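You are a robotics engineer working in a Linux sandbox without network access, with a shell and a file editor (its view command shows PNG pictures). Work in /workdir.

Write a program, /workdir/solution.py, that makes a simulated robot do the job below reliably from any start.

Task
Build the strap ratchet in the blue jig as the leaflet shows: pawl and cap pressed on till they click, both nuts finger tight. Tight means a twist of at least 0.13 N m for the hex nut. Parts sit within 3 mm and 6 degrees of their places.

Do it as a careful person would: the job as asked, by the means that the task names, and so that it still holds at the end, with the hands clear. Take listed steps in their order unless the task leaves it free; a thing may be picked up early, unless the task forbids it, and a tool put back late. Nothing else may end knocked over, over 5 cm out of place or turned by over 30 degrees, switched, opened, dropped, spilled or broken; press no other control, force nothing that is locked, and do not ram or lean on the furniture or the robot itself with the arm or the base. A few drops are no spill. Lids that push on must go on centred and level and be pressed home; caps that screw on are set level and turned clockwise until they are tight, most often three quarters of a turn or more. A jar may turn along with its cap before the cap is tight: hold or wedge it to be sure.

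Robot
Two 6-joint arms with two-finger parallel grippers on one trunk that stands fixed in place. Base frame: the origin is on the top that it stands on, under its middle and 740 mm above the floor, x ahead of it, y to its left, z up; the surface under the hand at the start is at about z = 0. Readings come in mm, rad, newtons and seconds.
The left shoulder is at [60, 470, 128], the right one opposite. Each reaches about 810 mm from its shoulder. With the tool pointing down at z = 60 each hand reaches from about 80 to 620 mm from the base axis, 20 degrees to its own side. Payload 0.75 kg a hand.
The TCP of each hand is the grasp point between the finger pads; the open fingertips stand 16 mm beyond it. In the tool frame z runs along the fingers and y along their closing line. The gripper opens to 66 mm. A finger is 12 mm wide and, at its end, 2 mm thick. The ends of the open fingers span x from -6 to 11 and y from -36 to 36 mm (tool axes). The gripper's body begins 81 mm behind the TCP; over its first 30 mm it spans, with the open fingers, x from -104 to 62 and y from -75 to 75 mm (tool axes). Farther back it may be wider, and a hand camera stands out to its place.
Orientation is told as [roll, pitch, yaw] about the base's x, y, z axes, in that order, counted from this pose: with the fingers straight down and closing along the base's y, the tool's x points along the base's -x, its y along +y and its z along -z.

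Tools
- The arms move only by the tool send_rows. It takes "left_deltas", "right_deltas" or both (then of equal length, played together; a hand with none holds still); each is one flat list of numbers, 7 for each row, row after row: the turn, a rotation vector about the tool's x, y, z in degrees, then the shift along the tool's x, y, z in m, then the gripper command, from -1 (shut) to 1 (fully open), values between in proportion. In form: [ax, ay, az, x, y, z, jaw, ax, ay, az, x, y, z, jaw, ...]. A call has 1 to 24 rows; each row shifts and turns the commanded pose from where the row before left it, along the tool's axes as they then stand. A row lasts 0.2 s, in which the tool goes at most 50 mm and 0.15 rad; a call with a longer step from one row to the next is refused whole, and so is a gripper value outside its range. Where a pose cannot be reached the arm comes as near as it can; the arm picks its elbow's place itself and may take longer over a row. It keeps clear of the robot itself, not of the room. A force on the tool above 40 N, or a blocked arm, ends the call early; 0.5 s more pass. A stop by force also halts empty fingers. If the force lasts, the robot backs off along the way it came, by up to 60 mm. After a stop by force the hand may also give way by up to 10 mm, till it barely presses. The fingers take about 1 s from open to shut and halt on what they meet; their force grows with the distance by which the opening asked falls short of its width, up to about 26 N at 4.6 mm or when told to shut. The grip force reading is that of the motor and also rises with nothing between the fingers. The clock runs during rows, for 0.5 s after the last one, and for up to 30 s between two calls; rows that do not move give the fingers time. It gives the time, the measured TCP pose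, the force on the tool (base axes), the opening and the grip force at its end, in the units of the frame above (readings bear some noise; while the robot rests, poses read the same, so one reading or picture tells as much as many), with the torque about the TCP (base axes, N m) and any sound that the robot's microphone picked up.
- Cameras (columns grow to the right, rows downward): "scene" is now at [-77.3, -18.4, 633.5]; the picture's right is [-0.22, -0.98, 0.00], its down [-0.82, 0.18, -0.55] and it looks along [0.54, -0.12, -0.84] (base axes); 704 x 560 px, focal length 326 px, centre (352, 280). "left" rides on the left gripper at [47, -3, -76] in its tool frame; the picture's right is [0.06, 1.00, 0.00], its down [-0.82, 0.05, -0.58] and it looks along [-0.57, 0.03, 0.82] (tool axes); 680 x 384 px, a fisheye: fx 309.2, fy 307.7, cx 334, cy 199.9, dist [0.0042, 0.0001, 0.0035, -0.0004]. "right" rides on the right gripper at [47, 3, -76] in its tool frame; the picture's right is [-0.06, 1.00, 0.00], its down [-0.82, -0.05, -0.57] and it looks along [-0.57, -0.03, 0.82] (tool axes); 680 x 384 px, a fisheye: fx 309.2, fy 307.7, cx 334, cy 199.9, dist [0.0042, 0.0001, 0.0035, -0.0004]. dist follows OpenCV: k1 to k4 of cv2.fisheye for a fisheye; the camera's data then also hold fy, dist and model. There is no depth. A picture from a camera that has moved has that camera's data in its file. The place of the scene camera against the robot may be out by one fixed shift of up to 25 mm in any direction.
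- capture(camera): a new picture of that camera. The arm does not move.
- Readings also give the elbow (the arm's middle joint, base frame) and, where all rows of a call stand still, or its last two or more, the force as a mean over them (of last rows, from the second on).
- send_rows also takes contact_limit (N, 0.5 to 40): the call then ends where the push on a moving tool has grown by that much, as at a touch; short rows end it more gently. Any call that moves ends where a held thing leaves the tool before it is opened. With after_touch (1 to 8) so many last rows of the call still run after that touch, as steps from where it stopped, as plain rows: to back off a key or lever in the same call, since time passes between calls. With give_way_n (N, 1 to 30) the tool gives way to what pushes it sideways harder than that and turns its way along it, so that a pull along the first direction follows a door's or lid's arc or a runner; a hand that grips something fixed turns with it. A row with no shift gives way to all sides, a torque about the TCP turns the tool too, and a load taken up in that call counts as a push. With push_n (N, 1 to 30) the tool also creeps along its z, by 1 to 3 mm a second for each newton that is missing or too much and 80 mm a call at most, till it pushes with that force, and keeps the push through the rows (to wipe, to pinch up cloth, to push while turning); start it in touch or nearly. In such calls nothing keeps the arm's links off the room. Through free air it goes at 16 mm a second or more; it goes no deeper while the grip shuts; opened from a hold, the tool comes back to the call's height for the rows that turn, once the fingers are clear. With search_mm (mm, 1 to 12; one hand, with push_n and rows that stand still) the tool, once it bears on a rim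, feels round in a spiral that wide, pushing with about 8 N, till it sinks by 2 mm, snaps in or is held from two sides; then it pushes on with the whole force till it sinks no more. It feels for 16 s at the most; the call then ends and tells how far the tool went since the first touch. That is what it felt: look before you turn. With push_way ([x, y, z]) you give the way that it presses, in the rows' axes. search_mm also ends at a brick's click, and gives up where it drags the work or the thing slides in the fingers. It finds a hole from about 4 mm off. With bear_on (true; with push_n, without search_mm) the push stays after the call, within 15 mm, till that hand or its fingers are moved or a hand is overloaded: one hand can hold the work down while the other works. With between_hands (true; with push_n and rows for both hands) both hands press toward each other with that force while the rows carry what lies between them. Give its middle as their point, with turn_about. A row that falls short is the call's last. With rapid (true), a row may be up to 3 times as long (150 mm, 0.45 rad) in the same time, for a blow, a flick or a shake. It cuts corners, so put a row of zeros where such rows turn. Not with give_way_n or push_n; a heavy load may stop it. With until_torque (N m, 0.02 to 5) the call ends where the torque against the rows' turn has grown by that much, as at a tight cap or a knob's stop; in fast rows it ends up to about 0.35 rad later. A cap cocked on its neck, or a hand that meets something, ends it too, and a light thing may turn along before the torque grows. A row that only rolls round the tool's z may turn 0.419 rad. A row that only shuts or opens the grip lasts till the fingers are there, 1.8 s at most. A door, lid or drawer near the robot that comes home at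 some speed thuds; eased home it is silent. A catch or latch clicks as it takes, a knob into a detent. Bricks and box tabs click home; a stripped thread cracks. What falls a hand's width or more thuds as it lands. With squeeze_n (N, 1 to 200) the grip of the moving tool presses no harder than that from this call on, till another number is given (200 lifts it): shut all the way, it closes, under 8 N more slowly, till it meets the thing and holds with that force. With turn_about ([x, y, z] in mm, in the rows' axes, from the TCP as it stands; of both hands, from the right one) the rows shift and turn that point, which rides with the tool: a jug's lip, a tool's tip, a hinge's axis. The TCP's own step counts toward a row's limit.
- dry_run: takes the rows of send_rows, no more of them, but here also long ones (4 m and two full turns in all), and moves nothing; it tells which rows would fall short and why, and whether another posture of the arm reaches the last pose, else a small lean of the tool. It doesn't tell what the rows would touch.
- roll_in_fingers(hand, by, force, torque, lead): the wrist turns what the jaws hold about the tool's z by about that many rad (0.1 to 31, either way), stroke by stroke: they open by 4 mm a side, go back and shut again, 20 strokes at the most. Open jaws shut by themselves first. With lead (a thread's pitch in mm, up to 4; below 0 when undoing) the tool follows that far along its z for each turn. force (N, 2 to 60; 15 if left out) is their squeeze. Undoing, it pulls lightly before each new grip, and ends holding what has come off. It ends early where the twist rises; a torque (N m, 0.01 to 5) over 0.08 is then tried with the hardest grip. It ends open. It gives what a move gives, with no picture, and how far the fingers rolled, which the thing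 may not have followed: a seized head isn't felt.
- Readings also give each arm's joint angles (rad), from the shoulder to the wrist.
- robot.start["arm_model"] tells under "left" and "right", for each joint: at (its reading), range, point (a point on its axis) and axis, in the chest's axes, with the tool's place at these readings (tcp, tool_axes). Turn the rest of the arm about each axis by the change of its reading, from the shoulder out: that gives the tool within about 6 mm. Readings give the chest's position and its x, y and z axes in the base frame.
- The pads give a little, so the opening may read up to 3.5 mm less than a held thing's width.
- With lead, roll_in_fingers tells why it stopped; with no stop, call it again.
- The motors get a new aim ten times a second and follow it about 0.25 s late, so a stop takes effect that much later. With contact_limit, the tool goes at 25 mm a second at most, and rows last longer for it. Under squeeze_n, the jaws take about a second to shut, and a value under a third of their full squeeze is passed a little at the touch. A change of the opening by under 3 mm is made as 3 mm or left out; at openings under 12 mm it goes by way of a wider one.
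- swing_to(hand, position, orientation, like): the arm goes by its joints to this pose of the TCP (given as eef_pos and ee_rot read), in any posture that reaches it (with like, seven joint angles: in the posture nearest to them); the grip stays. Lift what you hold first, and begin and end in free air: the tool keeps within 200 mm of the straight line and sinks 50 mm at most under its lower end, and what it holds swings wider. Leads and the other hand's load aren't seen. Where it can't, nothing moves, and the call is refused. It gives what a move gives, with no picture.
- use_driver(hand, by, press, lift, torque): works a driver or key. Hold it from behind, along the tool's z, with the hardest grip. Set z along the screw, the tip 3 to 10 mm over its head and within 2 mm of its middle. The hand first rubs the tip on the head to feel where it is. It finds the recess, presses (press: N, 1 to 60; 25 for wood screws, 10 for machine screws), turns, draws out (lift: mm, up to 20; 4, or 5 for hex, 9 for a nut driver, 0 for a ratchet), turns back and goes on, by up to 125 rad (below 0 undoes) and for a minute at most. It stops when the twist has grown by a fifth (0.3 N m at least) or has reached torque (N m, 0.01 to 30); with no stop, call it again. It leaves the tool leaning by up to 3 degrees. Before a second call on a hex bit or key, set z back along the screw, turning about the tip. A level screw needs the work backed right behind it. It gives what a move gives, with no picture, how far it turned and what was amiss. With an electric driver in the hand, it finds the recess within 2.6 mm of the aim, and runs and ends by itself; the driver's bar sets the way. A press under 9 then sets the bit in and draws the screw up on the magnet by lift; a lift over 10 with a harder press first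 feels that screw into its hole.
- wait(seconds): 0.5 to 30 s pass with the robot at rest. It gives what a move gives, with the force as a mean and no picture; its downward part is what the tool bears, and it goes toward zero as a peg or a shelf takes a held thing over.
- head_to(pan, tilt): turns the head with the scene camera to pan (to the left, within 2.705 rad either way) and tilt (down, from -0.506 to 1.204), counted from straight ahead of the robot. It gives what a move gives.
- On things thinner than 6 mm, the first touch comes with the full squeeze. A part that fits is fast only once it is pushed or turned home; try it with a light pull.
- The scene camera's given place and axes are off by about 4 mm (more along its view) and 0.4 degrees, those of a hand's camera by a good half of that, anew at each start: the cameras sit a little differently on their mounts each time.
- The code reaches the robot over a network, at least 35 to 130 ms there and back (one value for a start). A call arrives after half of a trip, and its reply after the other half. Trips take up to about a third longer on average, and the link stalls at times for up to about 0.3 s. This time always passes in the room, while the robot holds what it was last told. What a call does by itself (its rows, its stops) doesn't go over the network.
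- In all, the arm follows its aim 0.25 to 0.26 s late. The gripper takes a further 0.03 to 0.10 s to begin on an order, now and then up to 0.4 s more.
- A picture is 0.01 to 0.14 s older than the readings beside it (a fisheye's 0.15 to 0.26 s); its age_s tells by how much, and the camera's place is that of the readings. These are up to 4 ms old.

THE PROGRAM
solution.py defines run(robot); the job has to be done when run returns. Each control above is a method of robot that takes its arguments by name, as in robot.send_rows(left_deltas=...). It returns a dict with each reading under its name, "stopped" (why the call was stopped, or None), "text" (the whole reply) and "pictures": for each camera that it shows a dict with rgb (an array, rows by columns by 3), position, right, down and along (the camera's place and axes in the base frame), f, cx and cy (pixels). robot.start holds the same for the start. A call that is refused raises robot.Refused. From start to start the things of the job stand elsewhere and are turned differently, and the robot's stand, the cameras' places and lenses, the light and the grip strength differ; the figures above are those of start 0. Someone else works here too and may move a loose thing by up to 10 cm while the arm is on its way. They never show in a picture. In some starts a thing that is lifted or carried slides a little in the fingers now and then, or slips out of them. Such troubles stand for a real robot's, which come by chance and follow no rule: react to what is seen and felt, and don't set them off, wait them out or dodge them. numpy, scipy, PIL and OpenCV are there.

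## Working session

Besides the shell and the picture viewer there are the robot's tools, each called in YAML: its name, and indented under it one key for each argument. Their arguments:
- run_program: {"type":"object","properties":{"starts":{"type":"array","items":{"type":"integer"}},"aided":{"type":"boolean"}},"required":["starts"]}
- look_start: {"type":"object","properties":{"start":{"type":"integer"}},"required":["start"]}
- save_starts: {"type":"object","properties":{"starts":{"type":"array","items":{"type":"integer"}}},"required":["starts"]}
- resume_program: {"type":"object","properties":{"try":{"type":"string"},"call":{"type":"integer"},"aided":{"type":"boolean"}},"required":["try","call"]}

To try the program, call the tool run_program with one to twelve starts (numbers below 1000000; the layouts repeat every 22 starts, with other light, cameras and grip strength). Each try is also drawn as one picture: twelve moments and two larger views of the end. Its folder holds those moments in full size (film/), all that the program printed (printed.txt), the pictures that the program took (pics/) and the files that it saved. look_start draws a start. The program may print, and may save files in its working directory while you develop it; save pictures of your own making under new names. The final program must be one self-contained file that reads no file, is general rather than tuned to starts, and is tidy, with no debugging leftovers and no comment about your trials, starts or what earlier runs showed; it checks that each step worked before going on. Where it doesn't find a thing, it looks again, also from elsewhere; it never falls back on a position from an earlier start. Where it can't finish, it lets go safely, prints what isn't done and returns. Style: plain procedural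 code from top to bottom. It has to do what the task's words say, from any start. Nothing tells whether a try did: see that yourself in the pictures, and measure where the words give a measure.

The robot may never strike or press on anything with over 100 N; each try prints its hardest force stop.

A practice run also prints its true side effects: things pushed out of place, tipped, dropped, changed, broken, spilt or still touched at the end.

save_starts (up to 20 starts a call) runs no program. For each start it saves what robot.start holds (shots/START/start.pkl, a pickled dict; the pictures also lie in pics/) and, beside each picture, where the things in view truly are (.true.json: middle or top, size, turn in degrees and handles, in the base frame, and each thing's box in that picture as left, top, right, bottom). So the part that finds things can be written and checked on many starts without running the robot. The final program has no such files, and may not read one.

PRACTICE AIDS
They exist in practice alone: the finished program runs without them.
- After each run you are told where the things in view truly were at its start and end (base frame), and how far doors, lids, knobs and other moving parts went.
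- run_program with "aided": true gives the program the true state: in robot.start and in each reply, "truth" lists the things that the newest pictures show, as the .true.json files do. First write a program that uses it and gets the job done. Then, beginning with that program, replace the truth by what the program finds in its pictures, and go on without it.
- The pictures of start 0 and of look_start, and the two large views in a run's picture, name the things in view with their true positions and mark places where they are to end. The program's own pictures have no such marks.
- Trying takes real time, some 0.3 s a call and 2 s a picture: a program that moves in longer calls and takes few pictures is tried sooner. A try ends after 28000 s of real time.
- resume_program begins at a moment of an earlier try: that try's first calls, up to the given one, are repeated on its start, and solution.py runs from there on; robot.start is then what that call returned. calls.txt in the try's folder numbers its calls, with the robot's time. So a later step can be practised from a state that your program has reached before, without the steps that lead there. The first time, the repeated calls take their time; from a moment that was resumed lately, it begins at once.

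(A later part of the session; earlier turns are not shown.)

```bash
cd /workdir && cat src/c_arm.py src/d_look.py
```

```text
# ---------------------------------------------------------------- the arms
# The joints' zero points are off by some degrees. `told` poses are as the robot reads and takes them; all other poses
# are corrected by the offsets that calibrate() finds.

UPPER_ARM, FOREARM, HAND = 305.94, 299.9, 199.7
DOWN = np.diag([-1.0, 1, -1])
OPEN = 66.0
LIMITS = np.array([3.03, 1.41, 2.89, 3.03, 2.18, 3.03])
# How far ahead each joint has to be asked when it turns forward and back. Shoulder and elbow sag and have much play,
# so the tool comes to its place only where both turn forward at the end.
AHEAD_ON, AHEAD_BACK = np.array([[0, -3, -3, 0, 0, 0], [0, -36, -20, 0, 0, 0]]) / 1000

robot = None
arms = {}
cell = SimpleNamespace(sounds="")


class Trouble(Exception):
    """A step did not go as it should, and may be tried again."""


class Failure(Exception):
    """The job cannot go on."""


def forward(arm, q):
    """The tool's pose at these joint angles."""
    return (pose(arm.shoulder, q[0] * Z) @ pose(turn=q[1] * Y) @ pose(UPPER_ARM * Z, q[2] * Y)
            @ pose(FOREARM * Z, q[3] * Z) @ pose(turn=q[4] * Y) @ pose(HAND * Z, q[5] * Z))


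def joints(arm, T):
    """The joint angles, elbow up, for a pose of the tool or for each of many."""
    wrist = T[..., :3, 3] - HAND * T[..., :3, 2] - arm.shoulder
    waist, slope = np.arctan2(wrist[..., 1], wrist[..., 0]), np.arctan2(size(wrist[..., :2]), wrist[..., 2])
    far = size(wrist)
    upper = slope - np.arccos(np.clip((UPPER_ARM ** 2 + far ** 2 - FOREARM ** 2) / (2 * UPPER_ARM * far), -1, 1))
    fore = slope + np.arccos(np.clip((FOREARM ** 2 + far ** 2 - UPPER_ARM ** 2) / (2 * FOREARM * far), -1, 1))
    R = Rotation.from_euler("yz", np.c_[np.ravel(fore), np.ravel(waist)]).inv().as_matrix()
    R = R.reshape(T[..., :3, :3].shape) @ T[..., :3, :3]
    return np.array([waist, upper, fore - upper, np.arctan2(R[..., 1, 2], R[..., 0, 2]),
                     np.arccos(np.clip(R[..., 2, 2], -1, 1)), np.arctan2(R[..., 2, 1], -R[..., 2, 0])])


def strain(arm, T):
    """How ill a pose, or each of many, suits the arm: infinite where it is out of reach."""
    _, shoulder, elbow, twist, wrist, roll = np.abs(joints(arm, T))
    fits = (shoulder < 1.36) & (elbow > 0.3) & (elbow < 2.8) & (twist < 1.5) & (abs(wrist - 1.2) < 0.9) & (roll < 2.9)
    cost = 3 * (1.2 - elbow).clip(0) ** 2 + 3 * (elbow - 2.3).clip(0) + (roll - 2.4).clip(0)
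    return np.where(fits, cost + 0.5 * twist ** 2 + 0.03 * roll ** 2, np.inf)


def told_pose(reply, hand):
    return pose(reply[hand + "_eef_pos"], Rotation.from_euler("xyz", reply[hand + "_ee_rot"]).as_matrix() @ DOWN)


def tool(arm):
    """Where the tool is."""
    return forward(arm, joints(arm, arm.told) + arm.offsets)


def goal(arm):
    """Where the tool is asked to be."""
    return forward(arm, joints(arm, arm.aim) + arm.offsets)


def set_up(start):
    cell.reply = start
    for hand in ("left", "right"):
        told = told_pose(start, hand)
        shoulder = start["chest position"] + np.array(start["arm_model"][hand]["point"][1], float)
        mount = inv(told) @ camera_pose(start["pictures"][hand])
        arms[hand] = SimpleNamespace(hand=hand, side=np.sign(shoulder[1]), shoulder=shoulder, told=told, aim=told,
                                     offsets=np.zeros(6), told_mount=mount, mount=mount, jaw=OPEN,
                                     opening=start[hand + "_width"], held=None, grasp=None)
    for arm in arms.values():
        aim_anew(arm)
    cell.furniture = [(POLE, np.eye(4))] + [(ARM_BASE, pose(arm.shoulder * [1, 1, 0])) for arm in arms.values()]
    cell.assembly, cell.built, cell.loose, cell.stands, cell.sightings = JIG, [], [], [], []


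def take_in(reply, arm=None):
    """Notes the readings of a reply. Returns whether the arm's move was cut short."""
    for each in arms.values():
        each.told, each.opening = told_pose(reply, each.hand), reply[each.hand + "_width"]
        each.force = np.array(reply[each.hand + "_force"], float)
    cell.reply = reply
    cell.sounds += reply.get("heard") or ""
    short = bool(reply["stopped"]) or any("out of reach" in key for key in reply)
    if short and arm:
        arm.aim, arm.unsure = arm.told, True
    return short


def aim_anew(arm):
    """Asks for the pose that is read. After a stop or a push it is not known to the millimetre what was asked last."""
    position, orientation = cell.reply[arm.hand + "_eef_pos"], cell.reply[arm.hand + "_ee_rot"]
    arm.aim, arm.unsure = arm.told, False
    take_in(robot.swing_to(hand=arm.hand, position=position, orientation=orientation,
                           like=cell.reply[arm.hand + "_joint angles"]))


def rows_for(arm, start, aims):
    rows = []
    for a, b in zip([start] + aims, aims):
        step = six(inv(a) @ b)
        rows += [*np.degrees(step[3:]), *step[:3] / 1000, 2 * arm.jaw / OPEN - 1]
    return {arm.hand + "_deltas": [float(value) for value in rows]}


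def send(arm, path, rest=2, **options):
    """Leads the tool through these poses, one to a row, and lets it come to rest. Returns whether it got there."""
    aims = [forward(arm, np.clip(joints(arm, T) - arm.offsets, -3.03, LIMITS)) for T in path + path[-1:] * rest]
    while aims:
        reply = robot.send_rows(**rows_for(arm, arm.aim, aims[:24]), **options)
        arm.aim, aims = aims[:24][-1], aims[24:]
        short = take_in(reply, arm)
        if arm.held and (arm.opening < arm.held.width - 5 or "left the tool" in (reply["stopped"] or "")):
            name, arm.held, cell.spot = arm.held.name, None, tool(arm)[:3, 3]
            raise Trouble(f"the {name} slipped out of the fingers")
        if short:
            return False
    return True


def straight(a, b, step=30.0):
    """Poses along the straight line from a to b."""
    turn = turn_of(inv(a) @ b)
    n = int(max(size(b[:3, 3] - a[:3, 3]) / step, size(turn) / 0.12)) + 1
    return [moved(a @ pose(turn=turn * k / n), (b[:3, 3] - a[:3, 3]) * k / n) for k in range(1, n + 1)]


def thinned(path, step):
    """The poses, one to a row, that follow a path."""
    steps = [six(inv(p) @ q) for p, q in zip(path, path[1:])]
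    effort = np.cumsum([0] + [max(size(s[:3]) / step, size(s[3:]) / 0.12) + 1e-6 for s in steps])
    poses = []
    for k in np.interp(np.linspace(0, effort[-1], int(effort[-1]) + 2)[1:], effort, np.arange(len(path))):
        i = min(int(k), len(steps) - 1)
        poses.append(path[i] @ pose(steps[i][:3] * (k - i), steps[i][3:] * (k - i)))
    return poses


def move(arm, T, step=30.0, **options):
    return send(arm, straight(goal(arm), T, step), **options)


def shift(arm, by, step=30.0, **options):
    return move(arm, moved(goal(arm), by), step, **options)


def follow(arm, path, rest=2):
    """Leads the tool along the path from where it is. Each joint is asked to run ahead by as much as it trails."""
    qs, aims = np.array([joints(arm, T) for T in [tool(arm)] + path]), [goal(arm)]
    turns = np.diff(qs, axis=0)
    for q, turn in zip(qs, np.vstack([turns[:1], turns])):
        back = AHEAD_BACK * [1, size((forward(arm, q)[:3, 3] - arm.shoulder)[:2]) / 500, 1, 1, 1, 1]
        aims += straight(aims[-1], forward(arm, q + np.where(turn > 0, AHEAD_ON, back)), 46)
    if not send(arm, aims[1:], rest):
        raise Trouble(f"the {arm.hand} arm was stopped on its way")


def set_jaw(arm, opening, **options):
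    arm.jaw = float(np.clip(opening, 0, OPEN))
    send(arm, [goal(arm)], **options)


def raised(arm, T, height):
    """The pose above T at this height, swung and drawn in so far that the shoulder turns forward on the way down."""
    up = max(height - T[2, 3], 0)
    most, inward = joints(arm, T)[1] - 0.0007 * min(up, 50) + 1e-6, unit((arm.shoulder - T[:3, 3]) * [1, 1, 0])
    T = moved(T, up * Z)
    for _ in range(900):
        _, shoulder, elbow, _, wrist, _ = joints(arm, T)
        if elbow > 0.25 and shoulder < most and wrist < 2.11:
            break
        share = np.clip(up / 40 - 1.5, 0, 1) * (wrist < 2.11)
        T = moved(about(T[:3, 3], 0.002 * (1 - 0.7 * share) * np.cross(Z, inward)) @ T, share * inward)
    return T


def descent(arm, T, height):
    """The poses, one to a row, down from this height to T, slowing down at the end."""
    return [raised(arm, T, T[2, 3] + up) for up in [*np.arange(height - T[2, 3], 40, -18), 30, 18, 9, 3, 0]]


def come_to(arm, T):
    """Comes down to T, from a little above it."""
    if arm.unsure:
        rise(arm, 25)
    path = descent(arm, T, tool(arm)[2, 3])
    follow(arm, straight(tool(arm), path[0], 12) + path[1:])


def rise(arm, by):
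    now = tool(arm)
    follow(arm, thinned([raised(arm, now, now[2, 3] + z) for z in np.linspace(0, by, 12)], 12))
    if arm.unsure:
        aim_anew(arm)


def route(arm, a, b, height, tuck=0.0, ahead=0.0):
    """The poses up from a, across at this height by an even turn of the joints, and down to b. On the way the hand is
    drawn in toward the shoulder by the share `tuck`, or kept farther ahead of the camera's pole."""
    up, down = [raised(arm, a, z) for z in np.linspace(a[2, 3], max(height, a[2, 3]), 12)], descent(arm, b, height)
    ends, across = [np.r_[joints(arm, T), T[2, 3]] for T in (up[-1], down[0])], []
    for k in np.linspace(0, 1, 40):
        *q, z = ends[0] + (ends[1] - ends[0]) * k
        T = forward(arm, q)
        aside = ((arm.shoulder - T[:3, 3]) * [tuck, tuck, 0] + ahead * X) * min(1, 6 * k, 6 - 6 * k)
        across.append(raised(arm, moved(T, (z - T[2, 3]) * Z + aside), 0))
    return thinned([a] + up, 25) + thinned(across, 36) + down[1:]


def leeway(arm, path, enough=25.0):
    """How far the hand and what it holds stay from the furniture at each pose of a path."""
    points = gripper_points(arm.jaw)
    if arm.held:
        points = np.r_[points, apply(arm.grasp, arm.held.shape["corners"])]
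    return np.array([clearance(apply(T, points), cell.furniture, enough) for T in path])


def travel(arm, T, height=170.0):
    """Goes up, across with the hand and what it holds above this height, and down to T, round the furniture."""
    if arm.held:
        height = max(height, 145 + max(U[2, 3] - apply(U @ arm.grasp, arm.held.shape["corners"])[:, 2].min()
                                       for U in (tool(arm), T)))
    if size((T - tool(arm))[:2, 3]) < 20 and size(turn_of(inv(T) @ tool(arm))) < 0.15:
        return follow(arm, straight(tool(arm), T, 14))
    routes, enough = [], leeway(arm, [tool(arm), T]).min() - 2
    for more, *detour in ((0,), (0, 0.15), (60,), (0, 0.3), (0, 0, 50), (60, 0.3), (0, 0, 110), (140,)):
        path = route(arm, tool(arm), T, height + more, *detour)
        routes.append((leeway(arm, path).min(), path))
        if routes[-1][0] >= enough:
            break
    gap, path = max(routes, key=lambda found: found[0])
    if len(routes) > 1: say("   route", len(routes), "gap %.0f of %.0f" % (gap, enough))  #D
    if gap < min(enough, 3):
        raise Trouble(f"the {arm.hand} arm finds no free way")
    follow(arm, path)


def park(arm):
    turn = Rotation.from_euler("z", arm.side * 0.45).as_matrix() @ DOWN
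    travel(arm, pose(arm.shoulder * [1, 1, 0] + (230, arm.side * 110, 260), turn))


def use(arm):
    """Gets the other arm out of this one's way."""
    for other in arms.values():
        if other is not arm and tool(other)[1, 3] * other.side < 560:
            park(other)


def steer(arm, T, point):
    """One small move of the tool's `point` toward where it lies at T: sideways by the wrist, down by the shoulder."""
    now = tool(arm)
    q, asked, to, used = joints(arm, now), joints(arm, goal(arm)), apply(T, point), [1, 3, 4, 5]

    def miss(turns):
        U = forward(arm, q + turns)
        return np.r_[to - apply(U, point), turn_of(T @ inv(U))[2]]

    need = np.zeros(6)
    rates = np.array([miss(need) - miss(1e-4 * e) for e in np.eye(6)[used]]).T * 1e4
    need[used] = np.linalg.solve(rates, miss(need))
    if need[1] < 0.001:
        need[1], need[3:] = 0, np.linalg.solve(rates[[0, 1, 3], 1:], miss(0)[[0, 1, 3]])
    else:
        need[1] += max(q[1] - asked[1] - 0.008, 0)
    return move(arm, forward(arm, asked + need), 8)


def wiggle(arm, radius):
    """Leads the fingertips round in a small circle, by the wrist."""
    start, angles = goal(arm), np.arange(14) * np.pi / 4
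    turns = radius / HAND * np.minimum(angles / 2 + 0.5, 1)[:, None] * np.c_[np.cos(angles), np.sin(angles), 0 * angles]
    send(arm, [start @ about(-HAND * Z, turn) for turn in turns] + [start])


def lag(arm):
    """How far the tool stays above where it is asked to be: a measure of how hard it bears on something."""
    return tool(arm)[2, 3] - goal(arm)[2, 3]


# ---------------------------------------------------------------- measuring

def look(arm):
    """A new picture of the hand's camera, with the camera's pose and the fingers that hide a part of it."""
    time.sleep(0.15)
    picture = robot.capture(camera=arm.hand)["pictures"][arm.hand]
    return dict(picture, hand=arm.hand, joints=joints(arm, arm.told), eye=tool(arm) @ arm.mount,
                cover=fingers(inv(arm.mount), arm.opening))


def before_camera(picture, things):
    return picture["cover"] + [(part, inv(picture["eye"]) @ T) for part, T in things]


def sheen(picture, T):
    """The share of the spool's shaft, at T before the camera, that has a pale ridge. When it lies, its sides mirror
    the table and have weak edges."""
    axis, across = apply(T, np.arange(16, 95, 4)[:, None] * Z), unit(np.cross(T[:3, 3], T[:3, 2]))
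    uv = pixels(picture, axis[:, None] + np.array([-17, -8.5, 8.5, 17, -4, 0, 4])[:, None] * across)
    blue, shown = sample(picture["rgb"][..., 2].astype(np.float32), uv), in_picture(picture, uv).all(1)
    paler = blue[:, 4:].max(1)[:, None] > [1.25, 1.08, 1.08, 1.25] * blue[:, :4]
    return paler.mean(1) ** 2 @ shown / max(shown.sum(), 1)


def measure(picture, part, T, doubt, others=(), reaches=(5, 3, 2), start=None):
    """Fits a part that is expected at T. Returns its pose, the covariance and the share of its edges found."""
    view = inv(picture["eye"])
    fit, covariance, found = refine(picture, part, view @ (T if start is None else start),
                                    before_camera(picture, others), view @ T, doubt, reaches)
    if part is LYING_SPOOL and found:
        found = 0.4 * found + 0.65 * sheen(picture, fit)
    return picture["eye"] @ fit, covariance, found


def gradients(picture):
    """The products of the picture's slopes, from which the contrast across any direction follows."""
    tones = tones_of(picture)
    if "slopes" not in latest:
        soft = cv2.GaussianBlur(tones, (0, 0), 1.2)
        gx, gy = (cv2.Sobel(soft, cv2.CV_32F, *order) / 8 for order in ((1, 0), (0, 1)))
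        latest["slopes"] = np.dstack([(gx * gx).sum(2), 2 * (gx * gy).sum(2), (gy * gy).sum(2)])
    return latest["slopes"]


def search(picture, part, guesses, reach, others=()):
    """Slides each guess over the picture by up to `reach` pixels. Returns scores and poses, the best first."""
    steps = np.arange(-reach, reach + 1, 2.0)
    slides = np.array(list(product(steps, steps)))
    cover, results = before_camera(picture, others), []
    for guess in guesses:
        T = inv(picture["eye"]) @ guess
        points, tangents = visible_edges(picture, part, T, cover)
        if len(points) < 8:
            continue
        some = np.linspace(0, len(points) - 1, min(len(points), 130 if reach else 900)).astype(int)
        uv, n, lengths = project_edges(picture, T, points[some], tangents[some])
        slopes = sample(gradients(picture), uv + slides[:, None])
        contrast = np.sqrt(np.einsum("ijk,jk->ij", slopes, np.c_[n[:, 0] ** 2, n.prod(1), n[:, 1] ** 2]).clip(0))
        scores = contrast / (contrast + 0.03) @ lengths / lengths.sum()
        middle = apply(T, points.mean(0))
        ways = np.cross(unit(middle), [X, Y])
        rates = pixels(picture, middle + np.cross(ways, middle) * 1e-3) - pixels(picture, middle)
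        turn = np.linalg.solve(rates.T * 1e3, slides[scores.argmax()]) @ ways
        results.append((scores.max(), picture["eye"] @ pose(turn=turn) @ T))
    return sorted(results, key=lambda result: -result[0])


def nearer(picture, T, middle, factor):
    """The pose with its point `middle` at another distance from the camera."""
    return moved(T, (apply(T, middle) - picture["eye"][:3, 3]) * (factor - 1))


# ---------------------------------------------------------------- calibration

def overview():
    """Finds the blue jig and the leaflet's page with the scene camera, to within some centimetres."""
    for pan, tilt in ((0, 1.0), (0.3, 0.9), (-0.3, 0.9)):
        robot.head_to(pan=pan, tilt=tilt)
        time.sleep(0.2)
        picture = robot.capture(camera="scene")["pictures"]["scene"]
        keep("scene", dict(picture, eye=camera_pose(picture)))  #D
        cell.jig = cell.jig_guess = jig_in_scene(picture)
        if cell.jig is not None:
            cell.furniture.append((LEAFLET, leaflet_in_scene(picture)))
            return
    raise Trouble("the jig is not in sight")


def scene_values(picture, image, points):
    return sample(image, pixels(picture, apply(inv(camera_pose(picture)), points)))


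def jig_in_scene(picture):
    grid = np.stack(np.meshgrid(np.arange(100, 560, 2.0), np.arange(-400, 400, 2.0), 12.0), -1)[:, :, 0]
    red, green, blue = np.moveaxis(scene_values(picture, picture["rgb"], grid).astype(float), -1, 0)
    count, labels = cv2.connectedComponents(((blue > 1.2 * red) & (blue > 1.05 * green)).astype(np.uint8))
    for k in range(1, count):
        middle, sides, angle = cv2.minAreaRect(grid[labels == k][:, :2].astype(np.float32))
        if 240 < max(sides) < 330 and 55 < min(sides) < 130:
            yaw = wrap(np.radians(angle + 90 * (sides[1] > sides[0])) + np.pi / 2, np.pi) - np.pi / 2
            return flat(*middle, 0, yaw) @ pose(-7 * X)
    return None


def leaflet_in_scene(picture):
    """The pose at which the page is white inside its border and not outside of it."""
    tones = cv2.GaussianBlur(tones_of(picture), (0, 0), 1.5)
    paper = (tones[..., 0] - 2.5 * np.abs(tones[..., 1])).clip(0.3, 1.2)
    inner, outer = (loop(np.array([(-210, -97, 0), (210, -97, 0), (210, 37, 265), (-210, 37, 265)])
                         + k * np.array([(1, 0.45, 0.9), (-1, 0.45, 0.9), (-1, -0.45, -0.9), (1, -0.45, -0.9)]))[::9, :3]
                    for k in (7, -7))
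    places = np.array(list(product(range(420, 800, 6), range(-400, 400, 6), [0])))
    best = (-np.inf, None)
    for yaw in np.radians(np.arange(-114, -65, 3)):
        inside, outside = (scene_values(picture, paper, places[:, None] + apply(flat(0, 0, 0, yaw), points)).mean(1)
                           for points in (inner, outer))
        k = np.argmax(inside - outside)
        best = max(best, ((inside - outside)[k], flat(*places[k], yaw)), key=lambda result: result[0])
    return best[1]


def viewpoint(arm, point, yaw, distance, lean=0.0, aside=0.0, slant=0.3):
    """A tool pose from which the camera sees the point at this distance, `slant` rad off the tool's axis, swung
    toward the shoulder as far as the arm and the furniture ask; None if there is none."""
    R = Rotation.from_euler("xyz", (aside, -lean, yaw)).as_matrix() @ DOWN
    wish = pose(point - R @ (arm.mount[:3, 3] + distance * np.array([-np.sin(slant), 0, np.cos(slant)])), R)
    for swing in np.arange(0, 0.8, 0.1):
        T = raised(arm, about(point, swing * np.cross(unit((point - arm.shoulder) * [1, 1, 0]), Z)) @ wish, 150)
        if strain(arm, T) < np.inf and leeway(arm, [T], 40)[0] > 30:
            return T
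    return None


def bearing(arm, point):
    return np.arctan2(*(point - arm.shoulder)[1::-1])


def find_mount(arm, pictures):
    """Finds the camera's place on the gripper from the open fingertips."""
    tips, told, results = fingertips_shape(arm.opening), inv(arm.told_mount), []
    for picture in pictures:
        picture = dict(picture, eye=np.eye(4), cover=[])
        guess = search(picture, tips, [moved(told, k * Z) for k in (-6, -3, 0, 3, 6)], 22)[0][1]
        guess = pose(guess[:3, 3], told[:3, :3])
        fit, _, found = measure(picture, tips, told, spread(3.5, 0.003), reaches=(6, 4, 2), start=guess)
        results.append((found, six(inv(told) @ fit)))
    fit = np.median([fit for found, fit in results if found >= np.median([r[0] for r in results])], 0)
    arm.tip_mount = arm.mount = inv(told @ pose(fit[:3], fit[3:]))


def fit_arms():
    """Fits the joints' offsets, the cameras' mounts and the jig's pose to all the sightings of the jig."""
    doubts = np.r_[25, 25, 3, 0.1, np.tile([0.015] * 3 + [0.04] * 3 + [0.5] * 3 + [0.003] * 3, 2)]

    def unpack(u):
        v = u * doubts
        cell.jig = flat(*(cell.jig_guess[:3, 3] + v[:3]), yaw_of(cell.jig_guess) + v[3])
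        for arm, w in zip(arms.values(), v[4:].reshape(2, 12)):
            arm.offsets, arm.mount = w[:6], getattr(arm, "tip_mount", arm.told_mount) @ pose(w[6:9], w[9:])

    def misses(u):
        unpack(u)
        return np.concatenate([u] + [
            weight @ six(inv(forward(arms[hand], q + arms[hand].offsets) @ arms[hand].mount @ seen) @ cell.jig)
            for hand, q, seen, weight in cell.sightings])

    unpack(least_squares(misses, np.zeros(len(doubts)), loss="soft_l1", f_scale=2, ftol=1e-4).x)


def sight_jig(arm, picture, sure):
    """Adds the jig's pose in this picture to the sightings."""
    turns, factors = ((0,), (1,)) if sure else (np.arange(-3, 4) * 0.03, (0.93, 0.965, 1, 1.035, 1.07))
    fits = []
    for way in (0,) if cell.sightings else HALF_TURNS:
        guesses = [nearer(picture, cell.jig @ about(7 * X, (a + way) * Z), 15 * Z, k) for a in turns for k in factors]
        fits += [measure(picture, JIG, T, spread(20, 0.15), reaches=(7, 5, 3, 2))
                 for _, T in search(picture, JIG, guesses, 30 if sure else 64)[:3]]
    T, covariance, found = max(fits, key=lambda fit: fit[2], default=(None, None, 0))
    say("sight", arm.hand, np.array([fit[2] for fit in fits])); keep("sight", picture)  #D
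    if found > 0.6:
        if T[:3, 0] @ cell.jig_guess[:3, 0] < 0:
            cell.jig_guess = cell.jig_guess @ about(7 * X, np.pi * Z)
        weight = np.linalg.cholesky(np.linalg.inv(covariance + spread(0.5, 0.003))).T
        cell.sightings.append((arm.hand, joints(arm, arm.told), inv(picture["eye"]) @ T, weight))
        fit_arms()
    return found > 0.6


def calibrate(arm):
    """Looks at the jig from several sides to learn the arm's offsets."""
    pictures, seen = [], 0
    for yaw, lean, aside, distance in ((0, 0, 0, 290), (0.9, 0.2, 0, 240), (0.3, -0.15, 0.3, 220), (-0.9, 0.2, 0, 240),
                                       (-0.3, 0.5, -0.3, 220), (0, 0.1, 0, 200)):
        middle = apply(cell.jig, (7, 0, 15))
        T = viewpoint(arm, middle, bearing(arm, middle) / 2 + yaw, distance, lean, aside)
        if T is not None:
            travel(arm, T)
            pictures.append(look(arm))
            seen += sight_jig(arm, pictures[-1], seen > 1)
    if seen < 3:
        raise Trouble(f"the {arm.hand} camera does not find the jig")
    find_mount(arm, pictures)
    fit_arms()
    return pictures
```

```bash
cd /workdir && cat src/e_find.py
```

```text
# ---------------------------------------------------------------- finding the parts

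# The least and the most brightness, red over green and green over blue of a paint.
STEEL, BLACK = ((0.6, -0.2, -0.08), (9, 0.3, 0.3)), ((0, -0.2, -0.15), (1.05, 0.3, 0.3))
BRASS, SHEET_BRASS = ((0.4, -0.1, 0.45), (9, 0.65, 2)), ((0.3, -0.1, 0.32), (9, 0.65, 2))
ORANGE, RED = ((0.3, 0.7, 0.33), (9, 2, 2)), ((0.3, 0.55, -0.3), (9, 2, 0.33))
LYING = np.pi / 2

# Per part: its paint, the height and radii of its rings, the turns in which it looks different, and the tilts and
# spins with which it may rest when it does not stand. A part that could pass for a piece of another comes after it.
LOOKS = {
    "lower handle arm": (STEEL, 4, (11.45, 20), np.arange(36) * np.pi / 18, []),
    "lower frame plate": (SHEET_BRASS, 4, (11.45, 21), np.arange(36) * np.pi / 18, []),
    "upper frame plate": (SHEET_BRASS, 4, (11.45, 21), np.arange(36) * np.pi / 18, []),
    "upper handle arm": (STEEL, 4, (11.45, 20), np.arange(36) * np.pi / 18, []),
    "wheel": (STEEL, 4, (11.4, 23), np.arange(36) * np.pi / 36, []),
    "spool": (STEEL, 9.8, (15,), np.arange(8) * np.pi / 8, [(LYING + 0.05, np.pi / 2)]),
    "grip": (ORANGE, 70, (6.2, 13.9), [0], [(LYING, 0)]),
    "sleeve": (BRASS, 54, (6.3, 9.45), [0], [(LYING, 0)]),
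    "pawl": (RED, 12.9, (3.1, 8.9), ANY_TURN, [(LYING, 1.72), (LYING, -0.95), (np.pi, 0)]),
    "cap": (BLACK, 11, (15.35,), [0], [(0.45, 0), (LYING, 0)]),
    "nut": (STEEL, 12, (6, 10.2), ANY_TURN[:4], list(product((0.4, 0.75), (0, np.pi / 6))) + [(LYING, np.pi / 6)]),
}
TABLE = np.array([(x, y, 0) for x in range(0, 650, 30) for y in range(-630, 631, 30)
                  if np.hypot(x - 60, abs(y) - 470) < 680], float)
SKINS = {name: skin(part, 3) for name, part in SHAPES.items()}

# Where the parts lie on their stands.
STANDS = ((BOARD, [("wheel", flat(x, 0, 21, a)) for x in (-60, 40) for a in HALF_TURNS]),
          (REST, [("lower handle arm", flat(-57.5, 110, 21, 0)), ("lower frame plate", flat(50, 35, 21, np.pi)),
                  ("upper frame plate", flat(50, -40, 21, np.pi)), ("upper handle arm", flat(-57.5, -115, 21, 0))]))


def standing(without=None):
    """All that stands on the table, as pairs of shape and pose."""
    return (cell.furniture + [(cell.assembly, cell.jig)]
            + [(part.shape, part.pose) for part in cell.loose if part is not without])


def forget(part):
    cell.loose = [other for other in cell.loose if other is not part]


def painted(tones, paint):
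    colours = np.concatenate([tones[..., :1], tones[..., 1:] / (tones[..., :1] + 0.1)], -1)
    return ((colours > paint[0]) & (colours < paint[1])).all(-1)


def from_above(picture):
    """The picture as a camera in its place would take it looking straight down: the rays, the tones and the edges,
    as vectors that turn twice as fast as the edges do."""
    tones = tones_of(picture)
    if "above" not in latest:
        steps = np.arange(-340, 340) / 300
        rays = np.stack(np.meshgrid(steps, steps, -1.0), -1)[:, :, 0]
        uv = pixels(picture, rays @ picture["eye"][:3, :3])
        inside = in_picture(picture, uv) & (size(rays) < 1.55)
        crop = np.ix_(inside.any(1), inside.any(0))
        tones = sample(tones, uv[crop])
        gx, gy = (cv2.Sobel(tones, cv2.CV_32F, *order) / 8 for order in ((1, 0), (0, 1)))
        edges = np.array([(gx * gx - gy * gy).sum(2), 2 * (gx * gy).sum(2)])
        edges *= inside[crop] / (np.hypot(*edges) + (0.03 * (tones[..., 0] + 0.3)) ** 2)
        latest["above"] = rays[crop], tones, edges
    return latest["above"]


def best_spots(picture, scores, least, z):
    """The points at the height z where the scores, seen from above, have their peaks and nothing known stands."""
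    eye, peaks = picture["eye"][:3, 3], (scores == cv2.dilate(scores, np.ones((21, 21)))) & (scores > least)
    points = eye + from_above(picture)[0][peaks][np.argsort(-scores[peaks])] * (eye[2] - z)
    points = points[~hidden(apply(inv(picture["eye"]), points), np.zeros(3), before_camera(picture, standing()))][:8]
    known = [(part.shape, part.pose) for part in cell.loose]
    return [point for point in points if clearance(point[None], known) > 0][:4]


def ring_spots(picture, radii, z):
    radii = np.array(radii) * 300 / (picture["eye"][2, 3] - z)
    x, y = np.meshgrid(*[np.arange(-int(radii.max()) - 3, int(radii.max()) + 4)] * 2)
    band = sum(np.exp(-((np.hypot(x, y) - r) / 1.2) ** 2) / r for r in radii)
    kernels = np.array([x * x - y * y, 2 * x * y]) * band / band.sum() / (x * x + y * y + 1e-6)
    scores = sum(cv2.filter2D(edges, -1, kernel) for edges, kernel in zip(from_above(picture)[2], kernels))
    return best_spots(picture, scores, 0.42 if len(radii) > 1 else 0.28, z)


def paint_spots(picture, paint):
    _, tones, edges = from_above(picture)
    share, detail, *common = (cv2.GaussianBlur(image.astype(np.float32), (0, 0), 2000 / picture["eye"][2, 3])
                              for image in (painted(tones, paint), np.hypot(*edges), *edges))
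    return best_spots(picture, share * (detail - np.hypot(*common)), 0.03, 10)


def middle_of(part):
    return apply(part.pose, part.shape["middle"])


def lowest(name, T):
    return apply(T, SHAPES[name]["corners"])[:, 2].min()


def shape_at(name, T):
    return LYING_SPOOL if name == "spool" and tilt_of(T) > 1 else SHAPES[name]


def fit_part(picture, name, T, things, tilt=0.005):
    """Fits a loose part from a rough pose, trying its turns. Returns the pose and the share of its edges found."""
    part, doubt = shape_at(name, T), restate(spread(8, [tilt, tilt, 0.25]), pose(turn=T[:3, :3].T))
    best = measure(picture, part, T, doubt, things, (6, 4, 2))
    if name in ("spool", "wheel", "pawl") and abs(T[2, 2]) > 0.5 and best[2] > 0.4:
        step = 0.06 if name == "pawl" else np.pi / 14
        turned = search(picture, part, [best[0] @ pose(turn=k * step * Z) for k in range(-7, 7)], 0, things)
        best = max([best] + [measure(picture, part, U, doubt, things, (4, 2)) for _, U in turned[:2]],
                   key=lambda fit: fit[2])
    return best[0], best[2]


def at_rest(name, T):
    """The pose T, righted, laid flat or set on its head where it is nearly so."""
    tilt = tilt_of(T)
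    rest = 0 if tilt < 0.6 else tilt if tilt < 1.2 else LYING + 0.05 * (name == "spool") if tilt < 2.5 else np.pi
    return about(apply(T, SHAPES[name]["middle"]), (rest - tilt) * unit(np.cross(Z, T[:3, 2]))) @ T


def turned_over(name):
    middle = SHAPES[name]["middle"]
    return about(middle, np.pi * unit(middle * [1, 1, 0] + 0.01 * X))


def fit_resting(picture, name, T, things):
    """Fits a loose part that stands or lies flat, or leans where that fits much better. Some look much the same when
    they are upside down."""
    fits = []
    for U in [T] + [T @ turned_over(name)] * int(name in ("wheel", "pawl") and abs(T[2, 2]) > 0.5):
        held, sure = fit_part(picture, name, at_rest(name, U), things)
        free, found = fit_part(picture, name, U, things, 0.15)
        leans = found > sure + 0.15 and size(turn_of(free @ inv(held))[:2]) > 0.06
        fits.append((free, found) if leans else (at_rest(name, held), sure))
    return max(fits, key=lambda fit: fit[1] + 0.05 * (fit[0][2, 2] > 0))


def paint_shows(picture, name, T, others=()):
    """The share of the part at T that is in view, if the picture has the part's paint there; else 0."""
    points = apply(inv(picture["eye"]) @ T, SKINS[name])
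    uv = pixels(picture, points)
    shown = in_picture(picture, uv) & ~hidden(points, np.zeros(3), before_camera(picture, others))
    return shown.any() and shown.mean() * painted(np.median(sample(tones_of(picture), uv[shown]), 0), LOOKS[name][0])


def likeness(picture, name, T, found):
    """How well the picture shows the part at T, of whose edges that share was found."""
    part, shown = shape_at(name, T), paint_shows(picture, name, T)
    if shown < 0.6 or clearance(apply(T, SKINS[name]), [(JIG, cell.jig)], 0) < -4:
        return 0.0
    upper = dict(part, edges=part["edges"][part["edges"][:, 2] > 4.5])
    if len(upper["edges"]) and found > 0.6 and tilt_of(T) < 1:
        if measure(picture, upper, T, spread(0.3, 0.003), reaches=(2,))[2] < 0.55:
            return 0.0
    return found + 0.08 * ("lower" in name) - 0.2 * (1 - shown)


def upright_finds(picture, name):
    """The score, name, pose and camera's place for each place where the picture may show the part standing."""
    (_, height, radii, turns, _), finds = LOOKS[name], []
    floor = 14 if height == 4 else 4
    for spot in ring_spots(picture, radii, floor + height):
        for _, T in search(picture, SHAPES[name], [flat(*spot[:2], floor, a) for a in turns], 0)[:1]:
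            T, found = fit_part(picture, name, T, standing())
            finds.append((likeness(picture, name, T, found), name, levelled(T), picture["eye"][:3, 3]))
    return finds


def judge(picture, name, T):
    """The same for one rough pose."""
    T, found = fit_resting(picture, name, T, standing())
    return likeness(picture, name, T, found) * (-12 < lowest(name, T) < 30), name, T, picture["eye"][:3, 3]


def tipped_finds(picture, name, T):
    """The same for the poses near a rough one, also tipped a little, as on the edge of a stand."""
    guesses = [T @ about(SHAPES[name]["middle"], turn) for turn in product((0, 0.13, -0.13), (0, 0.13, -0.13), [0])]
    return [judge(picture, name, U) for U in [T] + [U for _, U in search(picture, shape_at(name, T), guesses, 24)[:3]]]


def fallen_finds(picture, name, spots):
    """The same for the part lying or leaning at these spots, a long one also with either of its ends there."""
    part, finds = SHAPES[name], []
    ends = np.unique(np.array([-1, 0, 1]) * max(part["middle"][2] - 12, 0))
    stances = [pose(turn=Rotation.from_euler("ZYZ", (a, *stance)).as_matrix()) @ pose(end * Z - part["middle"])
               for a in np.arange(0, 2 * np.pi, 0.131 if len(ends) > 1 else 0.262) for stance in LOOKS[name][4]
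               for end in ends]
    for spot in spots if stances else ():
        guesses = [moved(T, (*spot[:2], -lowest(name, T))) for T in stances]
        reach = int(3500 / size(spot - picture["eye"][:3, 3]))
        finds += [judge(picture, name, T) for _, T in search(picture, shape_at(name, stances[0]), guesses, reach)[:4]]
    return finds


def sort_out(finds, names, least):
    """The parts of these names that the finds show, each in a place of its own, and the names that are left."""
    parts, names = [], list(names)
    for score, name, T, eye in sorted(finds, key=lambda find: (list(LOOKS).index(find[1]), -find[0])):
        if name in names and score > least:
            middle = apply(T, [SHAPES[name]["middle"]])
            others = cell.furniture + [(part.shape, part.pose) for part in cell.loose + parts]
            taken = any(size((T - part.pose)[:2, 3]) < 6 for part in cell.loose + parts)
            if not taken and clearance(middle, others) > 8 and not hidden(middle, eye, others)[0]:
                parts.append(SimpleNamespace(name=name, shape=SHAPES[name], pose=T))
                parts[-1].score = score  #D
                names.remove(name)
    return parts, names


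def in_view(picture, points):
    """Which points of the table the picture shows from near and from steeply above."""
    local, cover = apply(inv(picture["eye"]), points), before_camera(picture, cell.furniture)
    seen = in_picture(picture, pixels(picture, local), 28) & (size(local) < min(1.3 * picture["eye"][2, 3], 450))
    for aside in (-22 * X, 22 * X, 22 * Y):
        seen[seen] = ~hidden(local[seen] + aside, np.zeros(3), cover)
    return seen


def find_stands(pictures):
    """Finds the board and the rest from the parts that lie on them."""
    for stand, slots in STANDS:
        guesses = [levelled(part.pose @ inv(slot)) for part in cell.loose for name, slot in slots if name == part.name]
        if guesses:
            points = apply(guesses[0], skin(stand, 40))
            views = sorted(pictures, key=lambda picture: -in_view(picture, points).sum())[:3]
            fits = [[measure(picture, stand, T, spread([3, 3, 1], [0.002, 0.002, 0.02]), standing(), (6, 3))
                     for picture in views] for T in guesses]
            say("stand", np.array([sum(fit[2] for fit in some) for some in fits]))  #D
            T = max(max(fits, key=lambda some: sum(fit[2] for fit in some)), key=lambda fit: fit[2])[0]
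            cell.stands.append((stand, flat(*T[:2, 3], 0, yaw_of(T))))


def list_views(lens):
    """The poses from which the hands can look down on the table, each with the points of it that it shows."""
    cell.views = []
    for arm, far, angle, turn in product(arms.values(), range(170, 600, 100), np.arange(-0.7, 1.8, 0.35), (0, 1.3, -1.3)):
        heading = -arm.side * angle
        T = viewpoint(arm, apply(flat(*arm.shoulder[:2], 0, heading), far * X), heading + turn, 330, slant=0.2)
        if T is not None and passable(arm, T):
            seen = in_view(dict(lens, eye=T @ arm.mount, cover=fingers(inv(arm.mount), OPEN)), TABLE)
            cell.views.append(SimpleNamespace(hand=arm.hand, pose=T, seen=seen, worth=1.0))


def look_from(arm, T):
    use(arm)
    arm.jaw = OPEN
    travel(arm, T)
    return look(arm)


def look_at(point, distance, arm=None):
    """A picture of the point from near, taken with this arm if it can, else with the nearer one."""
    for arm in sorted(arms.values(), key=lambda each: (each is not arm, size(point - each.shoulder))):
        for turn in (0, 0.8, -0.8, 1.6, -1.6):
            T = viewpoint(arm, point, bearing(arm, point) + turn, distance, slant=0.25)
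            if T is not None and passable(arm, T):
                return look_from(arm, T)
    return None


def sweep(names, unseen, pictures):
    """Adds to the pictures till the parts are found standing or the unseen points of the table have been seen.
    Returns the names of those not found, and all the finds."""
    finds, tried, hand = [], set(), None
    for picture in pictures:
        unseen = unseen & ~in_view(picture, TABLE)
    while True:
        parts, missing = sort_out(finds, names, 0.77)
        jobs = [job for job in product(range(len(pictures)), sorted(missing)) if job not in tried]
        view = max(cell.views, key=lambda view: (view.seen & unseen).sum() * view.worth * (1 + (view.hand == hand)))
        if jobs:
            tried.add(jobs[0])
            finds += upright_finds(pictures[jobs[0][0]], jobs[0][1])
        elif missing and (view.seen & unseen).sum() > 2:
            pictures.append(look_from(arms[view.hand], view.pose))
            keep("scan", pictures[-1])  #D
            hand, view.worth, unseen = view.hand, view.worth / 3, unseen & ~view.seen & ~in_view(pictures[-1], TABLE)
        else:
            cell.loose += parts
            say("sweep", len(pictures), "unseen", unseen.sum(), "missing", missing, " ".join("%s %.2f" % (p.name[:7], p.score) for p in parts))  #D
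            return missing, finds


def look_closer(name, hints, pictures, least):
    """Takes a near look at the hints, and where the pictures may show the part lying or leaning. Returns whether it
    is found."""
    for picture in pictures:
        if LOOKS[name][4]:
            hints = hints + fallen_finds(picture, name, paint_spots(picture, LOOKS[name][0]))
        else:
            hints = hints + [hint for find in upright_finds(picture, name) for hint in tipped_finds(picture, *find[1:3])]
    for hint in sort_out(hints, [name] * 5, 0.6)[0]:
        picture = look_at(middle_of(hint), 190)
        if picture:
            finds = tipped_finds(picture, name, hint.pose) + upright_finds(picture, name)
            finds += fallen_finds(picture, name, [middle_of(hint)])
            parts = sort_out(finds, [name], np.clip(least + 0.78 - hint.score, 0.58, least))[0]
            say("hint", name, "%.2f" % hint.score, middle_of(hint), "near", " ".join("%.2f/%.0f" % (f[0], 57.3 * tilt_of(f[2])) for f in finds)); keep("hint", picture, name=name, T=(parts or [hint])[0].pose)  #D
            if parts:
                cell.loose += parts
                return True
    return False


def seek(names, near=None, pictures=()):
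    """Finds the parts of these names: first round the point `near`, then all over the table."""
    rounds = [(160, 0.78)] * (near is not None) + [(np.inf, 0.78), (np.inf, 0.68)]
    for radius, least in rounds:
        pictures = list(pictures)
        names, finds = sweep(names, size((TABLE - (0 if near is None else near))[:, :2]) < radius, pictures)
        if not cell.stands:
            find_stands(pictures)
        names, pictures = [name for name in names if not look_closer(name, finds, pictures, least)], ()
        if not names:
            return
    raise Failure("not found: " + ", ".join(names))
```

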